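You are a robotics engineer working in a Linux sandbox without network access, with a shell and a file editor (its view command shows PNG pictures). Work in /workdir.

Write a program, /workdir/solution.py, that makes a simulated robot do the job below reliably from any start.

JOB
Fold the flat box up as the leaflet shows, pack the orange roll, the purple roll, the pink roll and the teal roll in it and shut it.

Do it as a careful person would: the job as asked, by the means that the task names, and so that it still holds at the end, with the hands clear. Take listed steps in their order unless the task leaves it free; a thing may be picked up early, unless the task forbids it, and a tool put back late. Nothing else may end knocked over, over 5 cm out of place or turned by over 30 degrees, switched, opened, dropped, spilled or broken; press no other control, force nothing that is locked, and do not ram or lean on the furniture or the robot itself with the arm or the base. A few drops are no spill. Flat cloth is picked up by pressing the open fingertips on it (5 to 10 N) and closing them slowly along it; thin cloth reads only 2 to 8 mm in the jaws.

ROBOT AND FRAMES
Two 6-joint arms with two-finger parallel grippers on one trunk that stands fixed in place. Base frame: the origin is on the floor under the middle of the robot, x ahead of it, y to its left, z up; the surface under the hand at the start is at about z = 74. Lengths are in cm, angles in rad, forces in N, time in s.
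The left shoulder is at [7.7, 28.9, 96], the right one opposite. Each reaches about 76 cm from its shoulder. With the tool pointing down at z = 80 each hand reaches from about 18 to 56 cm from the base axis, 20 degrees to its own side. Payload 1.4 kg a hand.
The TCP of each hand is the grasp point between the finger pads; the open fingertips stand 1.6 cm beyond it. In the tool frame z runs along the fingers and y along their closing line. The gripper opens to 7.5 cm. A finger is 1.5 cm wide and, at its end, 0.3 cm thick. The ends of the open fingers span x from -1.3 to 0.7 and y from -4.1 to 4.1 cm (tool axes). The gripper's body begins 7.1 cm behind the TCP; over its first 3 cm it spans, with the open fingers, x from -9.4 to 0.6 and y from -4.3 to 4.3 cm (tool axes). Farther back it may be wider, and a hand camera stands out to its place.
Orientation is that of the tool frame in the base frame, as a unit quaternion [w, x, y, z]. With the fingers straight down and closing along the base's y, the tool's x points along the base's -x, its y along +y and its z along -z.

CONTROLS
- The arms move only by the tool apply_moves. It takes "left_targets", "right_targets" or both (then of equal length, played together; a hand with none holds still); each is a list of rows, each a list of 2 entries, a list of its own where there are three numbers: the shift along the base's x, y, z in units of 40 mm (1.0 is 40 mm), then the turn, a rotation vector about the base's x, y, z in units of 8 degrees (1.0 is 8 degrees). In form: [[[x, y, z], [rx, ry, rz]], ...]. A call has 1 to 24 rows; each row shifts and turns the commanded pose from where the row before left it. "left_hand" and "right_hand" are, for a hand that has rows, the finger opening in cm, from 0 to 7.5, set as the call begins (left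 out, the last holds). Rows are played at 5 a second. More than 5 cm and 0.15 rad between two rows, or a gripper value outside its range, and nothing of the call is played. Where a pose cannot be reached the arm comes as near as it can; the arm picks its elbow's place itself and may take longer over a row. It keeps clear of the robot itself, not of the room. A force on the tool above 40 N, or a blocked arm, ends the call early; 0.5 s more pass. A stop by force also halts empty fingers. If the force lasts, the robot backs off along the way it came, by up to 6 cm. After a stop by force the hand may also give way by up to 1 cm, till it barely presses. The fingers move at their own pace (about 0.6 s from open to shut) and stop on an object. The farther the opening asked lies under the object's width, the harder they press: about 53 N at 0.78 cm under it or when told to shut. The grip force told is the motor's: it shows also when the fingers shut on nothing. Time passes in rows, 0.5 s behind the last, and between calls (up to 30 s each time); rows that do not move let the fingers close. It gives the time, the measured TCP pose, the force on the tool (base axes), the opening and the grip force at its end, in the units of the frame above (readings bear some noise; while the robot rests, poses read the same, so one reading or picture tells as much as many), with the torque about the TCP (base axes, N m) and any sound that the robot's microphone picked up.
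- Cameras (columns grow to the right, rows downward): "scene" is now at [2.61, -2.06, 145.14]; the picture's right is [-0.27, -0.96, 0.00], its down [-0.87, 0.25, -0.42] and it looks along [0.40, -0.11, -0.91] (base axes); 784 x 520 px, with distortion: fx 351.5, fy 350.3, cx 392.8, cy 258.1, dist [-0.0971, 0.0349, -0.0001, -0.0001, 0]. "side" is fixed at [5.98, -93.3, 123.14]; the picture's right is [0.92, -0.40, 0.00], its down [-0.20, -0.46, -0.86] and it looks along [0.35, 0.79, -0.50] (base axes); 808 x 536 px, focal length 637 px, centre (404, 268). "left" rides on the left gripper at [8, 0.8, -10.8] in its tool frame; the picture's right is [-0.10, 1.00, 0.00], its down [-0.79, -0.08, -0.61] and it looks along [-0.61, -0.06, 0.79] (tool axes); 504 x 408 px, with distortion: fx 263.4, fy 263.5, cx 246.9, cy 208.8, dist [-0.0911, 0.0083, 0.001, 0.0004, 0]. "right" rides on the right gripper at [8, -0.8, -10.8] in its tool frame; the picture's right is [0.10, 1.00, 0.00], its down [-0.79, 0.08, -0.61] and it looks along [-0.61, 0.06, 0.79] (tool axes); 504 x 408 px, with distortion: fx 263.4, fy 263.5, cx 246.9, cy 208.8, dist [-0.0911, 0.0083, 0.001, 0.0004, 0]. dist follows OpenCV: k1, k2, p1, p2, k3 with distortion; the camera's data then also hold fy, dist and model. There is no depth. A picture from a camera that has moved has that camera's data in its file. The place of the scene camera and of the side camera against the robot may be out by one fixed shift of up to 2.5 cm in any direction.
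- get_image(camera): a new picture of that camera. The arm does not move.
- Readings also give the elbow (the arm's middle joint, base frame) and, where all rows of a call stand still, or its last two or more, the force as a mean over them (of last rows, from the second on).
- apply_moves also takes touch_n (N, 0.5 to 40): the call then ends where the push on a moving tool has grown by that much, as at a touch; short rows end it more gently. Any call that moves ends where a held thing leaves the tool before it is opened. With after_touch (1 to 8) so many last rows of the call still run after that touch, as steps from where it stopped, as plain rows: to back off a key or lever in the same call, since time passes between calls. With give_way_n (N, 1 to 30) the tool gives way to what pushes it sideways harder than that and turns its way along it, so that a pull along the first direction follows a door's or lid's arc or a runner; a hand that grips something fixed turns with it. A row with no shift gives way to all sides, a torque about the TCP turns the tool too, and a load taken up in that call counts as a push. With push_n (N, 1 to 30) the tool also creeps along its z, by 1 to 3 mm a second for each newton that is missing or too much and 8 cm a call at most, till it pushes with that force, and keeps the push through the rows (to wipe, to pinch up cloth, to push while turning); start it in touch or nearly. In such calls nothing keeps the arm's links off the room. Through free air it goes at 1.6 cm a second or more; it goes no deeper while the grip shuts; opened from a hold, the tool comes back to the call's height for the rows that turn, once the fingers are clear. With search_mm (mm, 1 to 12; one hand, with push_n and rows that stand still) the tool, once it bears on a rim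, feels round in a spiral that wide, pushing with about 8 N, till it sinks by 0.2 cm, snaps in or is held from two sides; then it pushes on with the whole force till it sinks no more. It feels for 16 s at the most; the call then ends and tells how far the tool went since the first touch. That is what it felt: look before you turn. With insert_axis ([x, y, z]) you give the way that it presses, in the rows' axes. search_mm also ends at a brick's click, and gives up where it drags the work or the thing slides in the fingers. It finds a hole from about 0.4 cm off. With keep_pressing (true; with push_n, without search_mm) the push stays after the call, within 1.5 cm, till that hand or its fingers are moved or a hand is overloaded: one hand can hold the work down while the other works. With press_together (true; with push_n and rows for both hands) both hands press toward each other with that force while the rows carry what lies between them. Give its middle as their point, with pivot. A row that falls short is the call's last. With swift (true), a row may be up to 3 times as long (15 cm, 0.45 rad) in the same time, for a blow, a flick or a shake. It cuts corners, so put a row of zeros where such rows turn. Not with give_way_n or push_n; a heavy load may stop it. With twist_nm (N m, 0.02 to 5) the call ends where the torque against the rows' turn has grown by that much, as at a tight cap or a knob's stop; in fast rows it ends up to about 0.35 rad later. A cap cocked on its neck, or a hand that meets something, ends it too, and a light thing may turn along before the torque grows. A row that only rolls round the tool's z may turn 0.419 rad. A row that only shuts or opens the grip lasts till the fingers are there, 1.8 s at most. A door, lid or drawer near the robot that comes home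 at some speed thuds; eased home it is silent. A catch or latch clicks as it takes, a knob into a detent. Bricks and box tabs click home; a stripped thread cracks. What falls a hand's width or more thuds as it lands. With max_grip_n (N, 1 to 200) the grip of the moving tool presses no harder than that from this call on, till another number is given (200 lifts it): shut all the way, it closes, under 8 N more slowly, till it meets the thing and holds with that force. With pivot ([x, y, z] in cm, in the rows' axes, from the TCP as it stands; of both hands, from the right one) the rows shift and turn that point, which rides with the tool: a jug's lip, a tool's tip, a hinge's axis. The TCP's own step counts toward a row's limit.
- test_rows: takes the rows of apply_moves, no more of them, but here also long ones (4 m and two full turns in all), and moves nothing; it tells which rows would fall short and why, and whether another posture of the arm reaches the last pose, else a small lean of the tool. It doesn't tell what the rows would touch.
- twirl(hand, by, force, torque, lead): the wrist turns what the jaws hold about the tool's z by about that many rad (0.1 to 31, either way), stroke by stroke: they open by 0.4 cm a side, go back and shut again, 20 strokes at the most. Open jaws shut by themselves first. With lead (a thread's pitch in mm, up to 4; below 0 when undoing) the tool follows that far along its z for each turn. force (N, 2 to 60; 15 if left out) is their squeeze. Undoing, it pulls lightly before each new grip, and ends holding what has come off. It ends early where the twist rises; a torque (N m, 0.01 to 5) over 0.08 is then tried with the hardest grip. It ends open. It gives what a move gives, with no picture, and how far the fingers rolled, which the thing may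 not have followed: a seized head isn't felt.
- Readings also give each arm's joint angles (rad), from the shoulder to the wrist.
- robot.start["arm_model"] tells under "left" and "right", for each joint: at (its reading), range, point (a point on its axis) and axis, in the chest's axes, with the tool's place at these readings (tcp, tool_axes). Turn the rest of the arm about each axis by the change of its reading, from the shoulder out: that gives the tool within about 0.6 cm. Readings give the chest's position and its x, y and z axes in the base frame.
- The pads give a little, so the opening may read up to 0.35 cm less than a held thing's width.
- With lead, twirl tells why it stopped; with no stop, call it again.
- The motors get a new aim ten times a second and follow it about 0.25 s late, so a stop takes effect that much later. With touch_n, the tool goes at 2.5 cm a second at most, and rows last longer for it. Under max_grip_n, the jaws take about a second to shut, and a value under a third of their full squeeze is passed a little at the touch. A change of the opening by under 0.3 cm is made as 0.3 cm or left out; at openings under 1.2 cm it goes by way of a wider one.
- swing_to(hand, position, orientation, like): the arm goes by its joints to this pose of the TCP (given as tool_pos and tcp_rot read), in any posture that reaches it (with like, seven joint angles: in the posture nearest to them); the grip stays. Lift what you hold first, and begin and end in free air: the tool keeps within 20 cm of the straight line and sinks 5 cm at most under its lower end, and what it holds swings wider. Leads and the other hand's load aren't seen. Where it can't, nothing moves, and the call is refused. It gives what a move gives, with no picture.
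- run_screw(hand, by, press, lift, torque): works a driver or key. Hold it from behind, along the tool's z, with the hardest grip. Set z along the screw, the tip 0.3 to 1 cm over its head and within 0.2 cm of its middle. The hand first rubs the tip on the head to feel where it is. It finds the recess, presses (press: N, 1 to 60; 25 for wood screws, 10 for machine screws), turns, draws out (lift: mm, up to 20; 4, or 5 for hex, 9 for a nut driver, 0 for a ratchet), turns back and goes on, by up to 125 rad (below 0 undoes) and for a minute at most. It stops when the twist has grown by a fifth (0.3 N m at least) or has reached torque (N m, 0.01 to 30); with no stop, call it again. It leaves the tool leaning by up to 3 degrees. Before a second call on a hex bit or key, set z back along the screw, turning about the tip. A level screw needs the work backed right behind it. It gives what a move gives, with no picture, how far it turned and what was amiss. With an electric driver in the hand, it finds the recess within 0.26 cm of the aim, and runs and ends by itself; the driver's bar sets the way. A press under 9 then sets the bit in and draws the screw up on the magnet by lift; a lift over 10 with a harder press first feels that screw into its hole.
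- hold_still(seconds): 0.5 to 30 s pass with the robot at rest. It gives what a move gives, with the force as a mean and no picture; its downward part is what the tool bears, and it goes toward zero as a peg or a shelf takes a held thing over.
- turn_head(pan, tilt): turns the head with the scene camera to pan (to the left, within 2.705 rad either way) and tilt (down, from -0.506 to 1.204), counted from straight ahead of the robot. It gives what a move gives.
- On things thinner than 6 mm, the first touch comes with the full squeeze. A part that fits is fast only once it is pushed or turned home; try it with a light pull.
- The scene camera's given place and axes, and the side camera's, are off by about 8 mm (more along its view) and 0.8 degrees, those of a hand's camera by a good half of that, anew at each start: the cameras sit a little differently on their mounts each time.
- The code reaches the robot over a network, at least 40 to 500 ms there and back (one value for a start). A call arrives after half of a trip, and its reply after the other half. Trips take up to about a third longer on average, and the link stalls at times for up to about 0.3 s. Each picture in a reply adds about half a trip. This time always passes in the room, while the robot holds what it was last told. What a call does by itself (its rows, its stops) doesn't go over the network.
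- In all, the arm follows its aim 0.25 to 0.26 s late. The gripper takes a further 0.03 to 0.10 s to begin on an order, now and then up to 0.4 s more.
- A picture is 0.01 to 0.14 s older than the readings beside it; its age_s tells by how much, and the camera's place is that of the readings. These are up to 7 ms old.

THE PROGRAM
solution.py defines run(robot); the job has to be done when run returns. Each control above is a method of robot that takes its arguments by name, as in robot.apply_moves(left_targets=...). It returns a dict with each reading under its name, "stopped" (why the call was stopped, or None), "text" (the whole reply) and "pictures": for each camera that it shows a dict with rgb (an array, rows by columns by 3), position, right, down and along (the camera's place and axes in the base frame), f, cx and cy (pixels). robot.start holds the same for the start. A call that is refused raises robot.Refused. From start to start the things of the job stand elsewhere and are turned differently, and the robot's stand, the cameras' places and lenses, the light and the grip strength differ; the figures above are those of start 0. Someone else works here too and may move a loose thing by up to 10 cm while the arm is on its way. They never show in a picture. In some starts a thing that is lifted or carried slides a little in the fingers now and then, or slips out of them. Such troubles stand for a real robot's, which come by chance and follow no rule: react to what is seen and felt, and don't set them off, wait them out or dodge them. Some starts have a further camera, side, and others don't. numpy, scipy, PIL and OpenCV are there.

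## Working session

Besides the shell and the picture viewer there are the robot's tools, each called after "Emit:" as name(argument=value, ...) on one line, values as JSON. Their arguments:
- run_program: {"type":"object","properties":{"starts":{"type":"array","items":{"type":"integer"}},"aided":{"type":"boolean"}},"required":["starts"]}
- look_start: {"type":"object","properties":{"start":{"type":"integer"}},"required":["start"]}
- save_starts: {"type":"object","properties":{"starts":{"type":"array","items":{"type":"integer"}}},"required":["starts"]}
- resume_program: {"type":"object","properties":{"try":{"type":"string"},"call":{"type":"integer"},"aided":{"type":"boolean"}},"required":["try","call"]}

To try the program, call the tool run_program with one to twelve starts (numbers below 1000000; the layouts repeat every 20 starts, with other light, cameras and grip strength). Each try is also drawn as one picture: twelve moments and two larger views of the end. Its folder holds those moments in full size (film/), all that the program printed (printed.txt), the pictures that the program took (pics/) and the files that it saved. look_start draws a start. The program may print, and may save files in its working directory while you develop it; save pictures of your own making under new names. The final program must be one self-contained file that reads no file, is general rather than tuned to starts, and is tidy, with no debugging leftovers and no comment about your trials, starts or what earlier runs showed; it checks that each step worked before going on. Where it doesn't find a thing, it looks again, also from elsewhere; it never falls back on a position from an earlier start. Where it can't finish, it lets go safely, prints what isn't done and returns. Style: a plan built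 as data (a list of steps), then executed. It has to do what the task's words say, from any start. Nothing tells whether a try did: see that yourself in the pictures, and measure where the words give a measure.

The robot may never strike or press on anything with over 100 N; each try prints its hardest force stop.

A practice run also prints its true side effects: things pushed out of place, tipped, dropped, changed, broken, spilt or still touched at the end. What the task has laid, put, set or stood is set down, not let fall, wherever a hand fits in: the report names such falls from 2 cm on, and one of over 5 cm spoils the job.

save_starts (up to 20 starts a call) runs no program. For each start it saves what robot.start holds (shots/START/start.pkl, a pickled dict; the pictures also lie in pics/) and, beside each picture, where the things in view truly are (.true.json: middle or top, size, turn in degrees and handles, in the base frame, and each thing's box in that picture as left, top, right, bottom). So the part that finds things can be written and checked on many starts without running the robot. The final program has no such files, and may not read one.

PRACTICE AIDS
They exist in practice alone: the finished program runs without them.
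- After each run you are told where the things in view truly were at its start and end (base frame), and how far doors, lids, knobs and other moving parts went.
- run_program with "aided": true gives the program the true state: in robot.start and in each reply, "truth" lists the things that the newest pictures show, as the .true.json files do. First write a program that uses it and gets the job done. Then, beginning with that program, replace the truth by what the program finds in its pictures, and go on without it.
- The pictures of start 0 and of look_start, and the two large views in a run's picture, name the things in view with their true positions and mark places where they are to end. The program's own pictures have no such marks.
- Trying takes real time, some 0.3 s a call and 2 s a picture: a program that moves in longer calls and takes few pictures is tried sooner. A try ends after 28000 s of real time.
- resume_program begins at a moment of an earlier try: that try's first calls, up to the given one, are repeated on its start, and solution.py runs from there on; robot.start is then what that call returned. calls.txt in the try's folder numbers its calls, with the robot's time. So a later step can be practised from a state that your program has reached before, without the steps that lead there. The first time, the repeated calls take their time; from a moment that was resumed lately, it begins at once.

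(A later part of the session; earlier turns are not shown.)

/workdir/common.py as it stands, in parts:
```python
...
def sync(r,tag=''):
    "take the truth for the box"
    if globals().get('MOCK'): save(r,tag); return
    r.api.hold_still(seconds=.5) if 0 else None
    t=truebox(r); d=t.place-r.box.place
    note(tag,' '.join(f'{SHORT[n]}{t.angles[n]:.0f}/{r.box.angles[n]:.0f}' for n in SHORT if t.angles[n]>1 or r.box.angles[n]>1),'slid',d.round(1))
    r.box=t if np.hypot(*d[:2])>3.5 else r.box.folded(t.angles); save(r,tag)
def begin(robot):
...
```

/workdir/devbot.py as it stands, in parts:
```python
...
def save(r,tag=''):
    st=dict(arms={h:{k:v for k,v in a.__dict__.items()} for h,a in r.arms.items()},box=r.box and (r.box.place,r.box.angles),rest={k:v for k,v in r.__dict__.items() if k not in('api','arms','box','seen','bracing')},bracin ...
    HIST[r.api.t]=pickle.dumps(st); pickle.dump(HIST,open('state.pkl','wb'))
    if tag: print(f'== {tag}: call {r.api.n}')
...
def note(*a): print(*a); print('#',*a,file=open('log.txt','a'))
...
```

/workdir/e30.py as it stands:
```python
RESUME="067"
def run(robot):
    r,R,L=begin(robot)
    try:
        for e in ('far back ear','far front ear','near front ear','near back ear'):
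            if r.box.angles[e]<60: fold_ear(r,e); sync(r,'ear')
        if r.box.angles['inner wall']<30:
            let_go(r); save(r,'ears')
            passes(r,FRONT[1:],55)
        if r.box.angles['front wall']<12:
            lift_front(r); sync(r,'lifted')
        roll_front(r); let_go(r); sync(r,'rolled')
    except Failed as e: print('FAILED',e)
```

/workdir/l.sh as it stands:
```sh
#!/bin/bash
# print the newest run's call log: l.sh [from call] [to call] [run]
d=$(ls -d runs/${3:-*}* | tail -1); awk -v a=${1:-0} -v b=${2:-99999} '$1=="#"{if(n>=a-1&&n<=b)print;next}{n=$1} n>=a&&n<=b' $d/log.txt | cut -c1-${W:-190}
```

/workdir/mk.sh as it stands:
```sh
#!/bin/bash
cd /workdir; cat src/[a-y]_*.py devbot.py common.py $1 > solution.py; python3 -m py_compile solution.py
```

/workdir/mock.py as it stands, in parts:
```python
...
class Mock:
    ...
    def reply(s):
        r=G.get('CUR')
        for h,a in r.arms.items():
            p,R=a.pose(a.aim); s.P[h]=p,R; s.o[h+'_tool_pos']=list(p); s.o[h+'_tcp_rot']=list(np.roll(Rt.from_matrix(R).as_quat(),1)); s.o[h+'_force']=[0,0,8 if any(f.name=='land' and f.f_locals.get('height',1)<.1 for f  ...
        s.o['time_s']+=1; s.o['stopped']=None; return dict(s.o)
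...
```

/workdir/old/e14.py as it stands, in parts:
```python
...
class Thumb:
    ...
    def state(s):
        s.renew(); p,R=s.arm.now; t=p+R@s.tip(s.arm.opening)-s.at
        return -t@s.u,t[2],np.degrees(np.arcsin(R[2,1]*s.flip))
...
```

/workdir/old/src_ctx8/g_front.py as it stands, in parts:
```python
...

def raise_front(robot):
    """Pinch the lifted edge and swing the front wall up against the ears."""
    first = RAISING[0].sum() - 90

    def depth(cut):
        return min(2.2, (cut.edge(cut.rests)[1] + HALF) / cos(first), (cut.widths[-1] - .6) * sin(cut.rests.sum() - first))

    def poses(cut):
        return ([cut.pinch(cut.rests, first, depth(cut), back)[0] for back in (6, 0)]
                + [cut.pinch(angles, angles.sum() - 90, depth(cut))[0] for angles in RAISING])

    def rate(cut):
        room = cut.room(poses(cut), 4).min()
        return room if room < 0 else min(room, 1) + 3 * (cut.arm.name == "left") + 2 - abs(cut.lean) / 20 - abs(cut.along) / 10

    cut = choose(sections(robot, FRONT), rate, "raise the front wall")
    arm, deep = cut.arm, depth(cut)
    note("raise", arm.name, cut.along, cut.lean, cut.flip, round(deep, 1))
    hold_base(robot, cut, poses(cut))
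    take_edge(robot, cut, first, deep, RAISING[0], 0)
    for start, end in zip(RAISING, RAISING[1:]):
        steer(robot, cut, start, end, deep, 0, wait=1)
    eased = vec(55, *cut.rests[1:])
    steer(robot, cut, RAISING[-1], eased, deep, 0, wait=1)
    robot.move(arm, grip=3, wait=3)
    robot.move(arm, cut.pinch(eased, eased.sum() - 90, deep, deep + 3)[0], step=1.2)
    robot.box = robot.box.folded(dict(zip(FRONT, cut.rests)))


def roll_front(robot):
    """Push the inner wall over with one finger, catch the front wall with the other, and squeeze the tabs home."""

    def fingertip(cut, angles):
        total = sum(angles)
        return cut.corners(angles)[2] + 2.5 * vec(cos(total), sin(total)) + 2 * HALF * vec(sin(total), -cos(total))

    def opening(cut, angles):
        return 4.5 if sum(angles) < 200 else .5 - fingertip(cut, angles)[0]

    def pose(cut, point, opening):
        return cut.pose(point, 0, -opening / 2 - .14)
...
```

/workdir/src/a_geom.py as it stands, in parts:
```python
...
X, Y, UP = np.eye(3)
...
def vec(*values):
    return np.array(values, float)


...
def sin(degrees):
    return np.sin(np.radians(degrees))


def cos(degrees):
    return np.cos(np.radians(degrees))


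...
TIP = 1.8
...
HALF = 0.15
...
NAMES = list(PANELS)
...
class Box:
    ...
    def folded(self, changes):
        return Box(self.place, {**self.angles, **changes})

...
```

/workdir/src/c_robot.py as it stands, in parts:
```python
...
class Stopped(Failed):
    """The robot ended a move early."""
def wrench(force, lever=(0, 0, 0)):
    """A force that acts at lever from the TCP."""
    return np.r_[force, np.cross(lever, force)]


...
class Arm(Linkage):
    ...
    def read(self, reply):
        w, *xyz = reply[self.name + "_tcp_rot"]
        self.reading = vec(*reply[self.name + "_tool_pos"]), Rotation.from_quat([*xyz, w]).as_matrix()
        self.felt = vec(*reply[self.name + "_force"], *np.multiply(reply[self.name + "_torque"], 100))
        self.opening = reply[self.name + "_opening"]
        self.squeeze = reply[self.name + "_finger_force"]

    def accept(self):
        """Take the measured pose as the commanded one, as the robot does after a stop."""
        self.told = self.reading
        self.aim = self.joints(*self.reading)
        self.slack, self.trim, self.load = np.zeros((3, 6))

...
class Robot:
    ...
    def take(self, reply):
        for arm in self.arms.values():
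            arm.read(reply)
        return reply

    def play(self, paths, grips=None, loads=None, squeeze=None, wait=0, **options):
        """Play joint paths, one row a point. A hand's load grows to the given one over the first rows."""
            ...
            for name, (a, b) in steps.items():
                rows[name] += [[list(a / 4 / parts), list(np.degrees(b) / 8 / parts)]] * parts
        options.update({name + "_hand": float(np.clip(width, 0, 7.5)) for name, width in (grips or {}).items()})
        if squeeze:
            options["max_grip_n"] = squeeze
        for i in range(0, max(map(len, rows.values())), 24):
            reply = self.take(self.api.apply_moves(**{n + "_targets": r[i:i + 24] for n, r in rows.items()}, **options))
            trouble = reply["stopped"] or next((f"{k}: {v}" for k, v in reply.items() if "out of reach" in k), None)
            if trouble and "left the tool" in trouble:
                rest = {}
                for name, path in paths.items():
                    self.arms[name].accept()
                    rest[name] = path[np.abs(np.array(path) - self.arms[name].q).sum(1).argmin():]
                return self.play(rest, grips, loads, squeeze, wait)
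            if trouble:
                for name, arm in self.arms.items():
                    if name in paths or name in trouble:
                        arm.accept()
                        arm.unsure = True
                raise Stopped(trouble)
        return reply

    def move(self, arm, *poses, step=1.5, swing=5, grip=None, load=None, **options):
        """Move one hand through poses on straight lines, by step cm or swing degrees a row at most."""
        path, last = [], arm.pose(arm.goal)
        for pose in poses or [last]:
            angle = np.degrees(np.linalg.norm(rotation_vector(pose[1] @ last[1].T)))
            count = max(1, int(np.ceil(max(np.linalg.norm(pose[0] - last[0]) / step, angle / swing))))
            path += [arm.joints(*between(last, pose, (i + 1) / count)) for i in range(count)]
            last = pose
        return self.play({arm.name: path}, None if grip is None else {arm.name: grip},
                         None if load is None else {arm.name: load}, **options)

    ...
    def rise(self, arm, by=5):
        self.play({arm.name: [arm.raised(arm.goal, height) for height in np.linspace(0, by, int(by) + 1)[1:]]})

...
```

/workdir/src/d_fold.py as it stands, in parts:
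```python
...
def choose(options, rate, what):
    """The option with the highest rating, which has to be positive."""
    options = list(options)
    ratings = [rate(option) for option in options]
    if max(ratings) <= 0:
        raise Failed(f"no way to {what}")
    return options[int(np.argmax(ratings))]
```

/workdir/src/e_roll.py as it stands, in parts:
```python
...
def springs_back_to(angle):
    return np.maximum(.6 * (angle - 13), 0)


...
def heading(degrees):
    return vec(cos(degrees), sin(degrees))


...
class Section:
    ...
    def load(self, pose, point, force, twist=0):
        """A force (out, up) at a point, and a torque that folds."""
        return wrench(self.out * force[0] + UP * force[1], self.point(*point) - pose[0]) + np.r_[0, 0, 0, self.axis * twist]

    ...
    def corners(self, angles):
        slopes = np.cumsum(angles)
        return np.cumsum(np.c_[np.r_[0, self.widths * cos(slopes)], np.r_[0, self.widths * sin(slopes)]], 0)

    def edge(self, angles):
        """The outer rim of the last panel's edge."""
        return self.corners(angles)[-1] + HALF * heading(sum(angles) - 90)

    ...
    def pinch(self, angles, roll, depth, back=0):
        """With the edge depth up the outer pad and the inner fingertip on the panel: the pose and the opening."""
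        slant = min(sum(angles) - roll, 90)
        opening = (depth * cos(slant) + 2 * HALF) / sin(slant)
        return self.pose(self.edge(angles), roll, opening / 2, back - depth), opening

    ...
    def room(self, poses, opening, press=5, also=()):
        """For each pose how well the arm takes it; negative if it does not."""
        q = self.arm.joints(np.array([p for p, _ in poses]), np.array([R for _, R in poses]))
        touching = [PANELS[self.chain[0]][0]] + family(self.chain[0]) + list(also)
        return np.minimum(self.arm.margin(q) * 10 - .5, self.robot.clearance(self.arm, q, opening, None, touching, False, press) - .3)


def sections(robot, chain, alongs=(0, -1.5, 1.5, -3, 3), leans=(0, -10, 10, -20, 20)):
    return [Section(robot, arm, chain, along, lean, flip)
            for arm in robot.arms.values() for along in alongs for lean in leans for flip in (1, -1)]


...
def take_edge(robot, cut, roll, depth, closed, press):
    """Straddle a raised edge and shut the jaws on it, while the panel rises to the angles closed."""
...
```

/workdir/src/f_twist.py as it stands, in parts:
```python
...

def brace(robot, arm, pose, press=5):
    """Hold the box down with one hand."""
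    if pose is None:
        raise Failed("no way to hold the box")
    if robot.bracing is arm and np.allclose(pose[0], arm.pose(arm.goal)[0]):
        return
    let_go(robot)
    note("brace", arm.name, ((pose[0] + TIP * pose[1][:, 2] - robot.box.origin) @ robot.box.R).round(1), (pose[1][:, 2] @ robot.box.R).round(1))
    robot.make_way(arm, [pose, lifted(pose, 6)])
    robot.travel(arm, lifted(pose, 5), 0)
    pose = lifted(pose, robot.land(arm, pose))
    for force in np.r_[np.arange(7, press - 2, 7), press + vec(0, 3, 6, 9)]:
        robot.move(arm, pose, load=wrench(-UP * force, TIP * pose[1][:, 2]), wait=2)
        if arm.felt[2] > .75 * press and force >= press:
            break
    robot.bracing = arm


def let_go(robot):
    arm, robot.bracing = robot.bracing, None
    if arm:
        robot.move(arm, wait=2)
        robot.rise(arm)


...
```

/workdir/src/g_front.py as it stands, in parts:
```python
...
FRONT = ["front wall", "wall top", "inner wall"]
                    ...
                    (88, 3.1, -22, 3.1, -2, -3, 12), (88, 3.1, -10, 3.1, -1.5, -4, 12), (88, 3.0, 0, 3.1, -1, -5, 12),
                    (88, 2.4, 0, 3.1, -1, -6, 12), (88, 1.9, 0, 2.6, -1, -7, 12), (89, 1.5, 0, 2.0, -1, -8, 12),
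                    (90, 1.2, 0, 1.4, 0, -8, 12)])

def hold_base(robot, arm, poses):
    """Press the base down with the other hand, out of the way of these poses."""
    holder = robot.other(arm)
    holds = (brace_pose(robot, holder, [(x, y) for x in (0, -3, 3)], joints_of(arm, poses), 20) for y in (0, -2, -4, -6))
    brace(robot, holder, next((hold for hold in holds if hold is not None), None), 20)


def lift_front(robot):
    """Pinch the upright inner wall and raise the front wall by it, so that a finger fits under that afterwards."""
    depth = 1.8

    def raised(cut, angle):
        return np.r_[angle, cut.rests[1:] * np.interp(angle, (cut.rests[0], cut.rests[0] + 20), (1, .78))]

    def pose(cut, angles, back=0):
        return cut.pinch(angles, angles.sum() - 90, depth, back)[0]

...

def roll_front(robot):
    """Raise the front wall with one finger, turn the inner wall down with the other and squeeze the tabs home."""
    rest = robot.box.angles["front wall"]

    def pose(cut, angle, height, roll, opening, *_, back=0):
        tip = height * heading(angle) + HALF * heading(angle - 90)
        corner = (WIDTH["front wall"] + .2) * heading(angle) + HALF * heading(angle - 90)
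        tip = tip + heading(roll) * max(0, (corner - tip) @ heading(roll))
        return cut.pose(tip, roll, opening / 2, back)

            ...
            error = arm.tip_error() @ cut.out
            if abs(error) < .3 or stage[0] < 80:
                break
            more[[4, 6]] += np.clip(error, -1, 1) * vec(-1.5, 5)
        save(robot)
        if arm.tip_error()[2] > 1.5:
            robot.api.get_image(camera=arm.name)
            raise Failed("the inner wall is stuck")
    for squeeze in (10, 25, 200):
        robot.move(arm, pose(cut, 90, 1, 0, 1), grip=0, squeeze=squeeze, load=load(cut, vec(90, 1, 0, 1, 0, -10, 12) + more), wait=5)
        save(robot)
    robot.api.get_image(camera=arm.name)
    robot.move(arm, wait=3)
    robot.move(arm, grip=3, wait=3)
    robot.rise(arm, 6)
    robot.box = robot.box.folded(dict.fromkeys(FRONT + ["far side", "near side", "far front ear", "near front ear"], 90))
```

```bash
cd /workdir && ./l.sh 474 540 | grep -v -E 'land|settle'; ls runs/068_start18/pics | tail -4
```

```text
# pass fs85/86 ns83/83 ffe75/73 nfe78/78 fbe79/79 nbe79/79 wt19/45 iw56/33 bw1/-1 slid [-0.7 -1.5 -2.3]
# lift left 0 -20 1 50
# brace right [0.  0.  0.3] [ 0.3  0.7 -0.7]
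474 travel:737 R24 e-0.1,0.1,0.0 r0,0,0 F-1,0,2 T-1,4,-10 o0.0g45 | bw0
475 travel:737 R1 e0.0,0.1,0.0 r0,0,0 F1,0,1 T-6,7,-4 o0.0g45 | 
485 brace:1162 R3 e0.2,0.1,-0.1 r0,0,0 F2,2,2 T12,-4,-4 o0.0g45 | 
486 brace:1162 R3 e0.4,0.2,0.2 r0,-1,0 F5,3,9 T20,-4,0 o0.0g45 | 
487 brace:1162 R3 e0.1,0.3,0.2 r1,-1,1 F3,4,15 T28,-7,1 o0.0g45 d8/0.32/0.24 | 
488 brace:1162 R3 e0.3,0.3,0.3 r1,-1,0 F3,3,18 T31,-9,-3 o0.0g45 d10/0.37/0.28 | 
489 travel:737 L22 e0.0,0.0,-0.1 r0,0,-1 F-3,3,1 T0,5,-2 o5.0g0 | 
491 lift_front:1285 L6 e0.3,0.1,0.0 r0,0,0 F0,1,1 T4,3,-8 o5.0g0 | 
493 lift_front:1287 L6 e-0.2,0.2,-0.3 r0,0,-1 F-1,-1,1 T0,0,-2 o5.0g0 | 
494 lift_front:1288 L5 e-0.1,-0.3,-0.2 r-1,0,0 F-1,1,4 T-5,20,14 o0.2g59 | fw-0 wt16 iw59
495 lift_front:1291 L4 e-0.2,-0.3,-0.2 r-1,0,0 F-2,1,-4 T-1,-19,18 o0.2g59 | fw8 iw53
496 lift_front:1291 L5 e-0.6,0.0,-0.3 r0,1,0 F-5,5,-3 T5,4,16 o0.2g60 | fw19 iw43
497 lift_front:1291 L5 e-0.6,0.0,0.0 r0,1,0 F-5,6,-3 T4,8,18 o0.2g59 | fs84 fw32 iw40
498 lift_front:1291 L6 e-0.6,0.0,0.1 r0,1,0 F-4,9,-3 T2,11,18 o0.2g59 | fs82 ffe77 fw42 iw39
499 lift_front:1291 L6 e-0.1,-0.2,0.3 r0,0,0 F-5,8,-1 T3,11,21 o0.2g59 | fs80 ns81 fw44 wt18 iw45
500 lift_front:1293 L7 e0.4,-0.4,-0.2 r-1,-1,0 F4,-5,0 T3,5,23 o0.2g59 | ffe75 fw16 iw63
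501 lift_front:1294 L4 e0.1,-0.2,-0.3 r0,0,-1 F2,-3,-1 T-1,-6,2 o4.0g0 | 
502 lift_front:1295 L5 e0.2,0.0,-0.5 r0,0,-1 F1,-1,-2 T2,-5,-1 o4.0g0 | 
# lifted fs79/86 ns81/84 ffe75/74 nfe78/77 fbe79/79 nbe79/79 fw16/22 wt18/19 iw63/56 bw0/1 slid [-0.5 -1.4 -2. ]
# roll left 0 -10 1
503 travel:737 L22 e0.2,0.1,-0.3 r0,0,0 F-1,0,2 T9,6,3 o7.4g0 | 
505 roll_front:1330 L8 e0.2,0.0,0.0 r0,0,0 F-2,3,1 T0,5,-6 o7.4g0 | 
# [ 38.67   3.1  -45.     7.4   -3.44   2.15  20.  ] 0.0
506 roll_front:1336 L6 e0.4,-0.5,0.2 r-1,-1,0 F-1,3,-4 T1,-6,1 o7.4g2 | fw40
# [ 61.33   3.1  -45.     7.4   -4.83   1.32  20.  ] 0.0
507 roll_front:1336 L5 e0.5,-0.1,-0.1 r-1,-1,0 F0,5,-4 T4,-6,-4 o7.4g2 | fs78 ns80 ffe78 nfe80 fw54
# [ 84.     3.1  -45.     7.4   -5.47   0.29  20.  ] 0.0
508 roll_front:1336 L5 e0.2,-0.4,-0.1 r-1,-1,-1 F-3,6,-2 T4,-11,-6 o7.4g2 | ffe87 nfe88 fw82
509 roll_front:1336 L3 e0.2,-0.5,-0.1 r-1,-1,-1 F-3,5,-1 T5,-12,-6 o7.4g2 | 
510 roll_front:1336 L3 e0.3,-0.5,0.0 r-1,-1,-1 F-2,5,0 T6,-6,-5 o7.4g2 | fw83
# [ 85.    3.1 -50.    6.4  -3.    0.   12. ] 1.9614797721567996
511 roll_front:1336 L4 e0.5,0.2,-0.4 r0,0,0 F1,1,1 T11,-3,0 o6.4g0 | ffe84 nfe85 fw71
# [ 85.    3.1 -50.    5.5  -3.    0.   12. ] 1.9614797721567996
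512 roll_front:1336 L3 e0.4,0.1,-0.2 r0,0,0 F1,1,2 T13,2,5 o5.5g0 | ns79 fw74
# [ 85.    3.1 -50.    4.7  -3.    0.   12. ] 1.9614797721567996
513 roll_front:1336 L3 e0.3,0.1,-0.1 r0,-1,0 F1,1,1 T13,8,7 o4.8g0 | 
# [ 86.    3.1 -50.    4.   -3.    0.   12. ] 1.9614797721567996
514 roll_front:1336 L3 e0.4,0.1,0.0 r0,-1,0 F1,1,2 T12,5,5 o4.0g1 | ffe86 nfe86 fw76
# [ 87.    3.1 -46.    3.4  -3.   -1.   12. ] 1.9614797721567996
515 roll_front:1336 L3 e0.3,0.2,0.0 r0,0,0 F-2,3,0 T-2,-3,-1 o3.4g0 | fw74 wt20
# [ 88.    3.1 -34.    3.1  -2.5  -2.   12. ] 1.9614797721567996
516 roll_front:1336 L5 e0.2,0.4,-0.5 r1,0,0 F-2,3,2 T-8,0,1 o3.0g0 | fw75 wt25 iw79
517 roll_front:1336 L3 e0.2,0.4,-0.5 r1,0,0 F-3,4,3 T-4,-1,1 o3.0g0 | 
518 roll_front:1336 L3 e0.1,0.3,-0.5 r1,0,0 F-4,5,2 T-5,0,-2 o3.1g0 | fw74
# [ 88.    3.1 -22.    3.1  -2.   -3.   12. ] 0.8800255006433384
519 roll_front:1336 L5 e0.1,-0.1,-0.4 r0,0,-1 F-4,4,3 T-7,-1,-3 o3.1g0 | ffe87 nfe88 fw82 wt26 iw81
# [ 88.    3.1 -10.    3.1  -1.5  -4.   12. ] 0.8800255006433384
520 roll_front:1336 L5 e0.1,-0.1,-0.3 r0,0,-1 F-2,4,3 T-8,1,-8 o3.1g0 | fs80 ffe89 nfe89 fw86 iw88
# [88.   3.   0.   3.1 -1.  -5.  12. ] 0.8800255006433384
521 roll_front:1336 L5 e0.1,-0.2,-0.4 r-1,1,0 F-5,5,5 T-13,5,-2 o3.1g0 | ns80 fw88 wt29 iw96
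# [88.   2.4  0.   3.1 -1.  -6.  12. ] 0.8800255006433384
522 roll_front:1336 L4 e0.5,-0.8,-0.1 r-2,-1,0 F1,-1,8 T-12,11,-5 o3.1g1 | fs81 nfe90 wt30 iw101
523 roll_front:1336 L3 e0.3,-0.4,-0.5 r-1,0,0 F-2,1,8 T-17,4,-4 o3.1g0 | ns82 wt31 iw103
524 roll_front:1336 L3 e0.5,-0.3,-0.7 r-1,0,0 F-1,0,7 T-17,3,0 o3.1g1 | fs82 wt33 iw104
# [88.   1.9  0.   2.6 -1.  -7.  12. ] 2.6441826858621367
525 roll_front:1336 L4 e0.6,-0.5,-0.2 r-2,-1,0 F1,-4,4 T-9,3,5 o2.6g4 | ns83 iw108
526 roll_front:1336 L3 e0.7,-0.5,-0.2 r-2,-1,0 F3,-5,3 T-8,8,5 o2.6g3 | fs83
527 roll_front:1336 L3 e0.7,-0.5,-0.2 r-2,-1,0 F1,-2,2 T0,-2,-1 o2.6g1 | wt34 iw110
528 roll_front:1336 L3 e0.2,0.0,-0.5 r0,0,1 F-1,-2,4 T-15,6,-3 o2.6g2 | fw89 iw111
# [89.   1.5  0.   2.  -1.  -8.  12. ] 4.250780822890761
529 roll_front:1336 L3 e0.0,0.0,-0.2 r0,0,1 F-4,-1,3 T-8,-4,1 o2.1g7 | fs85 ns85 wt38 iw115 B38.7,-18.4,-7.0
# [90.   1.2  0.   1.4  0.  -8.  12. ] 4.250780822890761
530 roll_front:1336 L3 e0.2,-0.1,0.0 r0,-1,0 F-1,-4,3 T-12,0,8 o1.4g8 | fs86 ns86 ffe90 fw90 wt43 iw121
531 roll_front:1346 L6 e0.1,0.1,0.0 r0,-1,0 F-3,-2,7 T-12,-7,0 o1.0g10 d6/0.21/0.10 | wt55
532 roll_front:1346 L6 e0.2,0.1,0.1 r0,-1,0 F-1,-3,8 T2,-15,-2 o0.8g22 d6/0.21/0.10 | fs87 ns87 wt58
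533 roll_front:1346 L6 e0.1,0.1,0.1 r0,-1,0 F-3,-4,8 T2,-28,-3 o0.8g59 d6/0.21/0.10 | 
535 roll_front:1349 L4 e0.5,0.0,0.3 r0,-1,0 F1,-1,-1 T9,-12,8 o0.8g59 | 
536 roll_front:1350 L4 e0.3,-0.3,0.6 r-1,-1,0 F-2,1,0 T-3,-4,-2 o3.0g1 | fw87 wt46 iw103
537 rise:674 L6 e0.2,0.2,-0.1 r0,0,0 F1,-1,-2 T-3,-1,3 o3.0g0 | fs85 ns83 ffe83 nfe82 fw52 wt32 iw70
538 let_go:1171 R3 e4.9,3.4,4.5 r12,-10,0 F-3,-2,-2 T-38,-10,13 o0.0g46 d7/0.25/0.32 | fs87 ffe86 nfe89 fw63 wt37 iw79 B44.2,-16.1,-8.0
539 rise:674 R5 e5.4,3.2,1.7 r11,-9,-1 F-1,-1,-12 T-52,-31,9 o0.0g45 | fs91 ffe88 nfe97 fbe79 fw68 bw-1 B44.8,-16.2,-7.0
# rolled fs91/90 ns84/90 ffe88/90 nfe97/90 fbe79/79 nbe79/79 fw68/90 wt37/90 iw79/90 slid [ 5.3  1.  -2.8]
562_left.json
562_left.png
593_left.json
593_left.png
```

```bash
cd /workdir && tail -22 runs/068_start18/calls.txt | cut -c1-260 | head -12; python3 - <<'EOF'
import pickle,numpy as np
np.set_printoptions(precision=1,suppress=True)
H=pickle.load(open('runs/068_start18/state.pkl','rb'))
for t in sorted(H)[-9:]:
    s=pickle.loads(H[t]); a=s['arms']['right']; print(s['n'],a['felt'][:3],a['reading'][0],a['told'][0])
EOF
```

```text
518 835.8 s apply_moves
519 837.5 s apply_moves
520 839.1 s apply_moves
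521 840.7 s apply_moves
522 842.1 s apply_moves
523 843.3 s apply_moves
524 844.5 s apply_moves
525 846.0 s apply_moves
526 847.2 s apply_moves
527 848.6 s apply_moves
528 849.8 s apply_moves
529 851.0 s apply_moves
521 [ 2.3  1.3 20.3] [ 38.1 -19.3  74.7] [ 31.5 -23.   69.1]
524 [ 2.3  2.6 19.2] [ 38.1 -19.3  74.7] [ 31.5 -23.   69.1]
528 [ 1.   2.2 -0.3] [ 38.5 -19.   75. ] [ 31.5 -23.   69.1]
529 [1. 3. 0.] [ 38.5 -18.9  75. ] [ 31.5 -23.   69.1]
530 [ 0.7  2.6 -0.2] [ 38.5 -18.9  75. ] [ 31.5 -23.   69.1]
531 [1.1 1.  0.1] [ 38.5 -18.9  75. ] [ 31.5 -23.   69.1]
532 [1.2 2.1 0.8] [ 38.5 -18.9  75.1] [ 31.5 -23.   69.1]
533 [2.1 3.2 0. ] [ 38.5 -18.8  75.1] [ 31.5 -23.   69.1]
539 [ -0.8  -0.9 -11.6] [ 44.6 -16.7  81.8] [ 39.5 -19.3  81.3]
```

View /workdir/runs/068_start18/pics/593_left.png

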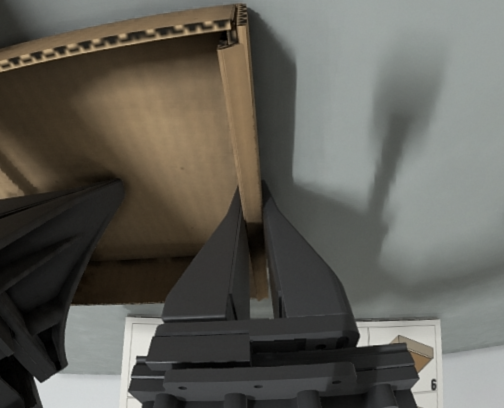

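```bash
cd /workdir
python3 - <<'EOF'
s=open('/workdir/src/c_robot.py').read()
a=s.index('            if trouble and "left the tool" in trouble:'); b=s.index('        return reply\n\n    def move')
s=s[:a]+'''            if trouble:
                return self.recover(trouble, bool(reply["stopped"]), paths, grips, loads, squeeze, wait)
'''+s[b:]
s=s.replace('''    def move(self, arm, *poses''','''    def recover(self, trouble, both, paths, grips, loads, squeeze, wait):
        """After a stop, press again with a hand that held the box, and go on if only a grip was reported loose."""
        holder = self.bracing if both and self.bracing and self.bracing.name not in paths else None
        hold = holder and (holder.goal, holder.load)
        for name, arm in self.arms.items():
            if both or name in paths or name in trouble:
                arm.accept()
                arm.unsure |= "reach" in trouble
        for share in (.5, 1) if holder else ():
            self.play({holder.name: [hold[0]]}, loads={holder.name: share * hold[1]}, wait=2)
        if "left the tool" not in trouble:
            raise Stopped(trouble)
        rest = {name: path[np.abs(np.array(path) - self.arms[name].q).sum(1).argmin():] for name, path in paths.items()}
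        return self.play(rest, grips, loads, squeeze, wait)

    def move(self, arm, *poses''')
open('/workdir/src/c_robot.py','w').write(s)
s=open('/workdir/src/g_front.py').read()
s=s.replace('''(88, 2.4, 0, 3.1, -1, -6, 12), (88, 1.9, 0, 2.6, -1, -7, 12), (89, 1.5, 0, 2.0, -1, -8, 12),
                    (90, 1.2, 0, 1.4, 0, -8, 12)])''','''(88, 2.4, 0, 3.1, 0, -6, 8), (88, 2.1, 0, 2.5, 0, -6, 8)])''')
a=s.index('    for squeeze in (10, 25, 200):'); b=s.index('    robot.box = robot.box.folded(dict.fromkeys')
s=s[:a]+'''    robot.move(arm, pose(cut, 90, 2.1, 0, 1), grip=0, squeeze=10, load=load(cut, vec(90, 1, 0, 1, 0, -5, 10)), wait=5)
    save(robot, "caged")
    for squeeze in (10, 16):
        for push, height in ((12, 1.6), (20, 1.2), (24, .7)):
            robot.move(arm, pose(cut, 90, height, 0, 1), step=.3, grip=0, squeeze=squeeze, load=load(cut, vec(90, 1, 0, 1, 0, -push, 10)), wait=2)
    robot.move(arm, load=load(cut, vec(90, 1, 0, 1, 0, -12, 10)), wait=2)
    robot.move(arm, wait=3)
    robot.move(arm, grip=3, wait=3)
    robot.rise(arm, 6)
'''+s[b:]
open('/workdir/src/g_front.py','w').write(s)
s=open('/workdir/src/f_twist.py').read()
s=s.replace('''        robot.move(arm, wait=2)
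        robot.rise(arm)''','''        robot.move(arm, wait=4)
        robot.rise(arm)''')
open('/workdir/src/f_twist.py','w').write(s)
EOF
sed -i 's/RESUME="067"/RESUME="068"/' e30.py; ./mk.sh e30.py && python3 mock.py 18 502 | tail -2
```

```text
== caged: call 520
== rolled: call 532
```

Emit:
resume_program(try="068_start18", call=502, aided=true)

```text
start 18: the program ran to its end; ended at 858 s after 32 calls; force stops 0; side effects: roll box is still touched; roll box front is still touched; roll box inner is still touched; picture: runs/069_start18/film.png
truly, at the start (base frame, cm): flat box middle [39.5, -10.4, 74.1], turned 173.0 degrees; orange roll middle [35.6, 22.7, 75.5], turned -141.0 degrees; flat box inside top [39.4, -10.5, 74.3], turned 173.0 degrees; purple roll middle [35.4, 14.1, 75.5], turned -106.0 degrees; pink roll middle [44.2, 22.6, 75.5], turned -71.0 degrees; teal roll middle [44.0, 14.0, 75.5], turned -36.0 degrees; flat box right side middle [29.4, -9.2, 74.1], turned to 0.0 degrees (shut 90.0, open 0.0); flat box right front ear middle [30.7, 1.5, 74.1], turned to 0.0 degrees (shut 90.0, open 0.0); label roll tray middle [39.8, 18.4, 74.6], turned -91.0 degrees; flat box right back ear middle [28.2, -19.7, 74.1], turned to 0.0 degrees (shut 90.0, open 0.0); flat box front wall middle [40.7, 0.2, 74.1], turned to -0.0 degrees (shut 90.0, open 0.0); flat box wall top middle [40.9, 2.5, 74.1], turned to 0.0 degrees (shut 90.0, open 0.0); flat box back wall middle [38.2, -20.9, 74.1], turned to -0.0 degrees (shut 90.0, open 0.0); flat box inner wall middle [41.2, 4.7, 74.1], turned to 0.0 degrees (shut 90.0, open 0.0); flat box right lid wing middle [27.9, -30.2, 74.1], turned to 0.0 degrees (shut 90.0, open 0.0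); flat box left side middle [49.5, -11.5, 74.1], turned to 0.0 degrees (shut 90.0, open 0.0)
truly, at the end (base frame, cm): flat box middle [38.8, -18.6, 74.1], turned 173.0 degrees; orange roll middle [35.6, 22.7, 75.5], turned -141.0 degrees; flat box inside top [38.8, -18.8, 74.3], turned 173.0 degrees; purple roll middle [35.4, 14.1, 75.5], turned -106.0 degrees; pink roll middle [44.2, 22.6, 75.5], turned -71.0 degrees; teal roll middle [44.0, 14.0, 75.5], turned -36.0 degrees; flat box front wall middle [39.9, -10.1, 76.1], turned to 90.6 degrees (shut 90.0, open 0.0); flat box inner wall middle [39.8, -10.8, 76.6], turned to 121.6 degrees (shut 90.0, open 0.0); flat box wall top middle [39.8, -10.4, 78.3], turned to 51.1 degrees (shut 90.0, open 0.0); flat box right front ear middle [34.0, -9.7, 76.2], turned to 89.9 degrees (shut 90.0, open 0.0); flat box left front ear middle [45.6, -11.1, 76.2], turned to 89.9 degrees (shut 90.0, open 0.0); flat box right side middle [30.6, -17.6, 76.1], turned to 86.8 degrees (shut 90.0, open 0.0); flat box left side middle [47.0, -19.6, 76.1], turned to 86.8 degrees (shut 90.0, open 0.0); flat box right back ear middle [31.8, -26.6, 76.2], turned to 79.3 degrees (shut 90.0, open 0.0); flat box back wall middle [37.6, -29.2, 74.1], turned to 0.0 degrees (shut 90.0, open 0.0); flat box left back ear middle [43.8, -28.0, 76.2], turned to 79.2 degrees (shut 90.0, open 0.0)
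truly, parts that move: flat box right side turns from 90 (shut) to 0 (open) degrees: 0 at the start, 0 to 89.8 on the way, 86.8 at the end; flat box right front ear turns from 90 (shut) to 0 (open) degrees: 0 at the start, -3.7 to 143.4 on the way, 89.9 at the end; flat box right back ear turns from 90 (shut) to 0 (open) degrees: 0 at the start, -3.7 to 149.1 on the way, 79.3 at the end; flat box front wall turns from 90 (shut) to 0 (open) degrees: -0 at the start, -3.5 to 90.6 on the way, 90.6 at the end; flat box wall top turns from 90 (shut) to 0 (open) degrees: 0 at the start, -0.1 to 51.1 on the way, 51.1 at the end; flat box back wall turns from 90 (shut) to 0 (open) degrees: -0 at the start, -0.9 to 1.7 on the way, 0 at the end; flat box inner wall turns from 90 (shut) to 0 (open) degrees: 0 at the start, -1.1 to 125.8 on the way, 121.6 at the end; flat box right lid wing turns from 90 (shut) to 0 (open) degrees: 0 at the start, 0 to 0.2 on the way, 0.2 at the end
roll left 0 -10 1
KEY 504 taken 
STOP 523 stopped in row 3 (left hand): the held thing left the tool; the commanded pose is now the measured one
== caged: call 528
STOP 532 stopped in row 1 (left hand): the arm was blocked; the commanded pose is now the measured one
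FAILED stopped in row 1 (left hand): the arm was blocked; the commanded pose is now the measured one
```

```bash
cd /workdir && ./l.sh 514 560 | grep -v '^#'
```

```text
514 roll_front:1340 L3 e0.2,-0.1,0.1 r0,-1,0 F-1,2,3 T14,3,2 o4.0g1 | ffe86 fw79
515 roll_front:1340 L3 e0.3,0.1,0.0 r0,-1,0 F-1,2,1 T3,0,-3 o3.4g0 | ffe85 fw75
516 roll_front:1340 L5 e0.1,0.2,-0.3 r0,0,0 F-3,4,2 T-5,4,-2 o3.1g0 | fw77 wt24 iw75
517 roll_front:1340 L5 e0.2,0.1,-0.3 r0,0,-1 F-3,4,4 T-12,1,-2 o3.1g0 | ffe90 nfe87 fw80 wt26 iw80
518 roll_front:1340 L5 e0.1,-0.2,-0.1 r-1,0,-1 F-3,4,5 T-14,4,-3 o3.1g0 | fs81 ffe100 nfe90 fw88 iw82
519 roll_front:1340 L5 e0.1,-0.1,-0.2 r-1,0,0 F-4,5,6 T-14,4,-1 o3.1g1 | fs83 ffe89 nfe89 wt28 iw95
520 roll_front:1340 L4 e0.9,-0.6,0.4 r-2,-1,0 F3,-2,12 T-15,13,1 o3.1g0 | ns81 wt30 iw101
521 roll_front:1340 L3 e0.4,0.0,-0.3 r-1,0,0 F-2,0,9 T-18,6,-1 o3.1g1 | ns82 wt33 iw104
522 roll_front:1340 L3 e0.8,-0.6,0.0 r-2,-1,0 F2,-6,4 T-7,-1,7 o2.6g3 | iw107
523 roll_front:1340 L3 e0.6,-0.4,-0.1 r-1,-1,0 F-1,1,1 T-5,-7,3 o2.5g1 | ns83 wt34 iw108
524 recover:638 R3 e0.0,0.0,-0.1 r0,0,0 F0,3,7 T14,-14,0 o0.0g45 | 
525 recover:638 R3 e0.4,0.2,0.4 r0,-1,0 F1,3,21 T25,-20,6 o0.0g45 d9/0.34/0.27 | 
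526 recover:642 L3 e0.7,-0.5,-0.1 r-1,-1,0 F2,-5,8 T-13,6,1 o2.5g2 | fs84 iw111
527 roll_front:1340 L3 e0.5,-0.3,-0.6 r-1,-1,0 F0,-4,7 T-16,0,-2 o2.5g2 | ns84 wt39 iw112
528 roll_front:1349 L6 e0.8,-1.0,-0.6 r-2,-2,0 F4,-5,1 T-1,-1,5 o2.0g5 | fs85 fw89 wt41 iw115
529 roll_front:1353 L4 e0.4,-0.7,-1.1 r-1,-1,0 F0,-2,10 T-8,-1,2 o1.5g6 d7/0.19/0.09 | fs86 ns86 fw90 wt47 iw122
530 roll_front:1353 L4 e0.4,-0.9,-0.9 r-1,-1,0 F0,-2,21 T1,0,-2 o1.3g9 d11/0.27/0.13 | nfe90 wt50 iw122
531 roll_front:1353 L4 e0.6,-1.0,-0.2 r-2,-1,0 F1,-2,26 T-1,0,-2 o1.3g8 d13/0.31/0.17 | 
532 roll_front:1353 L6 e0.1,-0.5,-1.7 r-1,0,0 F-2,3,2 T-10,-8,0 o1.3g16 | 
533 recover:638 R3 e0.3,0.0,0.1 r0,-1,0 F2,2,10 T7,-1,-10 o0.0g46 | 
534 recover:638 R3 e0.1,0.2,0.3 r0,-1,0 F2,3,20 T28,-6,5 o0.0g46 d9/0.35/0.27 | 
```

```bash
cd /workdir
python3 - <<'EOF'
s=open('/workdir/src/g_front.py').read()
a=s.index('def lift_front'); b=s.index('def roll_front')
s=s[:a]+'''def raise_front(robot):
    """Pinch the inner wall's lifted edge, crease the wall top by it, and then the front wall."""
    closed = vec(6, 47, 12)

    def depth(cut):
        return min(2.2, (cut.edge(cut.rests)[1] + HALF) / cos(25), (cut.widths[-1] - .6) * sin(cut.rests.sum() + 25))

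    def pose(cut, angles, back=0):
        return cut.pinch(angles, angles.sum() - 90, depth(cut), back)[0]

    def curled(roll):
        return vec(9, roll + 71, 10)

    def rate(cut):
        rolls = np.arange(10, 41, 5)
        poses = [cut.pinch(cut.rests, -25, depth(cut), back)[0] for back in (6, 0)] + [pose(cut, vec(52, 48, 0))]
        cut.most = rolls[np.minimum.accumulate(cut.room(poses + [pose(cut, curled(roll)) for roll in rolls], 4, 0, NAMES))[3:] > 0].max(initial=0)
        return cut.most and cut.most + 40 * (cut.arm.name == "left") - abs(cut.lean) / 3 - abs(cut.along)

    cut = choose(sections(robot, FRONT, leans=range(-30, 31, 10)), rate, "raise the front wall")
    arm, deep, over, lifted_wall = cut.arm, depth(cut), curled(cut.most), vec(52, 48, 0)
    note("raise", arm.name, cut.along, cut.lean, cut.flip, cut.most, round(deep, 1))
    hold_base(robot, arm, [pose(cut, closed, 7), pose(cut, over), pose(cut, lifted_wall), pose(cut, lifted_wall, 5)])
    take_edge(robot, cut, -25, deep, closed, 0)

    def bend(angles, force, twist):
        goal = cut.pinch(angles, angles.sum() - 90, deep)[0]
        robot.move(arm, goal, step=.5, swing=5, load=cut.load(goal, cut.corners(angles)[1], force, twist), wait=2)

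    for angles in np.linspace(closed, over, 6):
        bend(angles, (-5, -1.5), 20)
    eased = vec(12, 60, 3)
    bend(eased, (0, 3), 5)
    for angles in np.linspace(eased, lifted_wall, 4)[1:]:
        bend(angles, 4.8 * heading(angles[0] + 90), 0)
    rests = np.maximum(cut.rests, springs_back_to(np.maximum(over, lifted_wall)))
    bend(rests, (0, 0), 0)
    robot.move(arm, grip=4, wait=3)
    robot.move(arm, cut.pinch(rests, rests.sum() - 90, deep, 5)[0], step=1.2)
    robot.box = robot.box.folded(dict(zip(FRONT, rests)))


'''+s[b:]
s=s.replace('''    brace(robot, holder, next((hold for hold in holds if hold is not None), None), 20)''','''    brace(robot, holder, next((hold for hold in holds if hold is not None), None), 20, .15 * robot.box.R[:, 1])''')
open('/workdir/src/g_front.py','w').write(s)
s=open('/workdir/src/f_twist.py').read()
s=s.replace("def brace(robot, arm, pose, press=5):","def brace(robot, arm, pose, press=5, slant=0):").replace("wrench(-UP * force, TIP","wrench((slant - UP) * force, TIP")
open('/workdir/src/f_twist.py','w').write(s)
EOF
cat > e30.py <<'EOF'
RESUME="068"
def run(robot):
    r,R,L=begin(robot)
    try:
        if r.box.angles['front wall']<12:
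            raise_front(r); sync(r,'lifted')
    except Failed as e: print('FAILED',e)
EOF
./mk.sh e30.py && python3 mock.py 18 451 | tail -4
```

```text
raise left -1.5 -30 1 35 1.5
brace right [ 3.  -4.   0.3] [-0.3  0.4 -0.9]
== lifted: call 487
```

Emit:
resume_program(try="068_start18", call=451, aided=true)

```text
start 18: the program ran to its end; ended at 768 s after 31 calls; force stops 0; side effects: roll box is still touched; roll box inner is still touched; picture: runs/070_start18/film.png
truly, at the start (base frame, cm): flat box middle [39.5, -10.4, 74.1], turned 173.0 degrees; orange roll middle [35.6, 22.7, 75.5], turned -141.0 degrees; flat box inside top [39.4, -10.5, 74.3], turned 173.0 degrees; purple roll middle [35.4, 14.1, 75.5], turned -106.0 degrees; pink roll middle [44.2, 22.6, 75.5], turned -71.0 degrees; teal roll middle [44.0, 14.0, 75.5], turned -36.0 degrees; flat box right side middle [29.4, -9.2, 74.1], turned to 0.0 degrees (shut 90.0, open 0.0); flat box right front ear middle [30.7, 1.5, 74.1], turned to 0.0 degrees (shut 90.0, open 0.0); label roll tray middle [39.8, 18.4, 74.6], turned -91.0 degrees; flat box right back ear middle [28.2, -19.7, 74.1], turned to 0.0 degrees (shut 90.0, open 0.0); flat box front wall middle [40.7, 0.2, 74.1], turned to -0.0 degrees (shut 90.0, open 0.0); flat box wall top middle [40.9, 2.5, 74.1], turned to 0.0 degrees (shut 90.0, open 0.0); flat box back wall middle [38.2, -20.9, 74.1], turned to -0.0 degrees (shut 90.0, open 0.0); flat box inner wall middle [41.2, 4.7, 74.1], turned to 0.0 degrees (shut 90.0, open 0.0); flat box right lid wing middle [27.9, -30.2, 74.1], turned to 0.0 degrees (shut 90.0, open 0.0); flat box left side middle [49.5, -11.5, 74.1], turned to 0.0 degrees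 (shut 90.0, open 0.0)
truly, at the end (base frame, cm): flat box middle [38.9, -18.5, 74.1], turned 174.0 degrees; orange roll middle [35.6, 22.7, 75.5], turned -141.0 degrees; flat box inside top [38.9, -18.7, 74.3], turned 174.0 degrees; purple roll middle [35.4, 14.1, 75.5], turned -106.0 degrees; pink roll middle [44.2, 22.6, 75.5], turned -71.0 degrees; teal roll middle [44.0, 14.0, 75.5], turned -36.0 degrees; flat box inner wall middle [40.2, -6.9, 76.9], turned to 9.6 degrees (shut 90.0, open 0.0); flat box right front ear middle [33.9, -9.0, 76.3], turned to 77.5 degrees (shut 90.0, open 0.0); flat box wall top middle [40.3, -6.1, 74.8], turned to 97.9 degrees (shut 90.0, open 0.0); flat box front wall middle [40.1, -7.9, 74.3], turned to 4.4 degrees (shut 90.0, open 0.0); flat box left side middle [47.6, -19.5, 76.0], turned to 72.8 degrees (shut 90.0, open 0.0); flat box left back ear middle [44.5, -27.9, 76.6], turned to 79.3 degrees (shut 90.0, open 0.0); flat box back wall middle [37.7, -29.1, 74.1], turned to 0.0 degrees (shut 90.0, open 0.0); flat box left front ear middle [46.4, -10.3, 76.7], turned to 74.1 degrees (shut 90.0, open 0.0); flat box right back ear middle [31.8, -26.5, 76.3], turned to 79.3 degrees (shut 90.0, open 0.0); flat box right side middle [30.6, -17.6, 76.1], turned to 83.4 degrees (shut 90.0, open 0.0)
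truly, parts that move: flat box right side turns from 90 (shut) to 0 (open) degrees: 0 at the start, 0 to 89.8 on the way, 83.4 at the end; flat box right front ear turns from 90 (shut) to 0 (open) degrees: 0 at the start, -3.7 to 143.4 on the way, 77.5 at the end; flat box right back ear turns from 90 (shut) to 0 (open) degrees: 0 at the start, -3.7 to 149.1 on the way, 79.3 at the end; flat box front wall turns from 90 (shut) to 0 (open) degrees: -0 at the start, -3.5 to 6.1 on the way, 4.4 at the end; flat box wall top turns from 90 (shut) to 0 (open) degrees: 0 at the start, -0.1 to 97.9 on the way, 97.9 at the end; flat box back wall turns from 90 (shut) to 0 (open) degrees: -0 at the start, -0.9 to 0.7 on the way, 0 at the end; flat box inner wall turns from 90 (shut) to 0 (open) degrees: 0 at the start, -1.1 to 14.5 on the way, 9.6 at the end; flat box right lid wing turns from 90 (shut) to 0 (open) degrees: 0 at the start, 0 to 0.2 on the way, 0.2 at the end
raise left -1.5 -30 1 35 1.5
brace right [ 3.  -4.   0.3] [-0.3  0.4 -0.9]
KEY 467 taken 
FAILED the left arm cannot reach there
```

```bash
cd /workdir && ./l.sh 452 560 | grep -v -E '^#|land|settle'
```

```text
452 travel:742 R12 e0.1,0.0,0.2 r0,0,0 F-5,0,0 T-5,-1,0 o3.2g0 | fs85 ns83 ffe74 nfe78 fbe79 nbe79 wt19 B38.9,-18.5,-6.0
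463 brace:1167 R3 e0.4,0.3,-0.1 r1,-1,0 F3,0,3 T3,-9,-4 o0.0g20 | 
464 brace:1167 R3 e0.4,0.4,0.0 r1,-1,0 F2,-1,10 T2,-7,-7 o0.0g20 | 
465 brace:1167 R3 e0.5,0.2,0.2 r1,-1,0 F2,-4,18 T4,-7,-2 o0.0g20 | 
466 travel:742 L21 e0.1,-0.1,0.0 r0,0,-1 F-1,0,1 T6,-1,0 o6.0g0 | 
468 take_edge:1071 L6 e0.4,0.0,0.1 r0,0,0 F-1,2,1 T1,5,-3 o3.2g0 | 
475 take_edge:1081 L5 e0.1,0.2,-0.4 r0,0,0 F0,1,-2 T-11,-2,-5 o1.3g4 | wt23 iw6
476 take_edge:1081 L4 e0.1,0.0,0.0 r0,0,-1 F-1,2,0 T-13,-2,-10 o0.5g7 | fw1 wt40 iw12
477 take_edge:1081 L4 e0.1,0.5,-0.5 r1,0,0 F-1,3,-1 T-12,-3,-6 o0.5g6 | fw4
478 bend:1292 L3 e0.1,0.0,-0.1 r0,0,0 F0,5,0 T7,8,9 o0.2g59 | wt47 iw14
479 bend:1292 L5 e-0.2,0.1,-0.2 r0,0,0 F-3,8,3 T0,19,21 o0.2g59 | fw6 wt56
480 bend:1292 L5 e-0.2,0.0,-0.1 r0,0,0 F-3,8,2 T5,-7,25 o0.2g59 | wt70 iw12
481 bend:1292 L5 e-0.2,-0.1,-0.2 r0,0,0 F-3,9,2 T8,-23,20 o0.2g59 | fw5 wt84 iw11
482 bend:1292 L5 e-0.2,-0.3,-0.1 r0,0,-1 F-3,10,2 T3,-15,14 o0.2g59 | wt98 iw10
```

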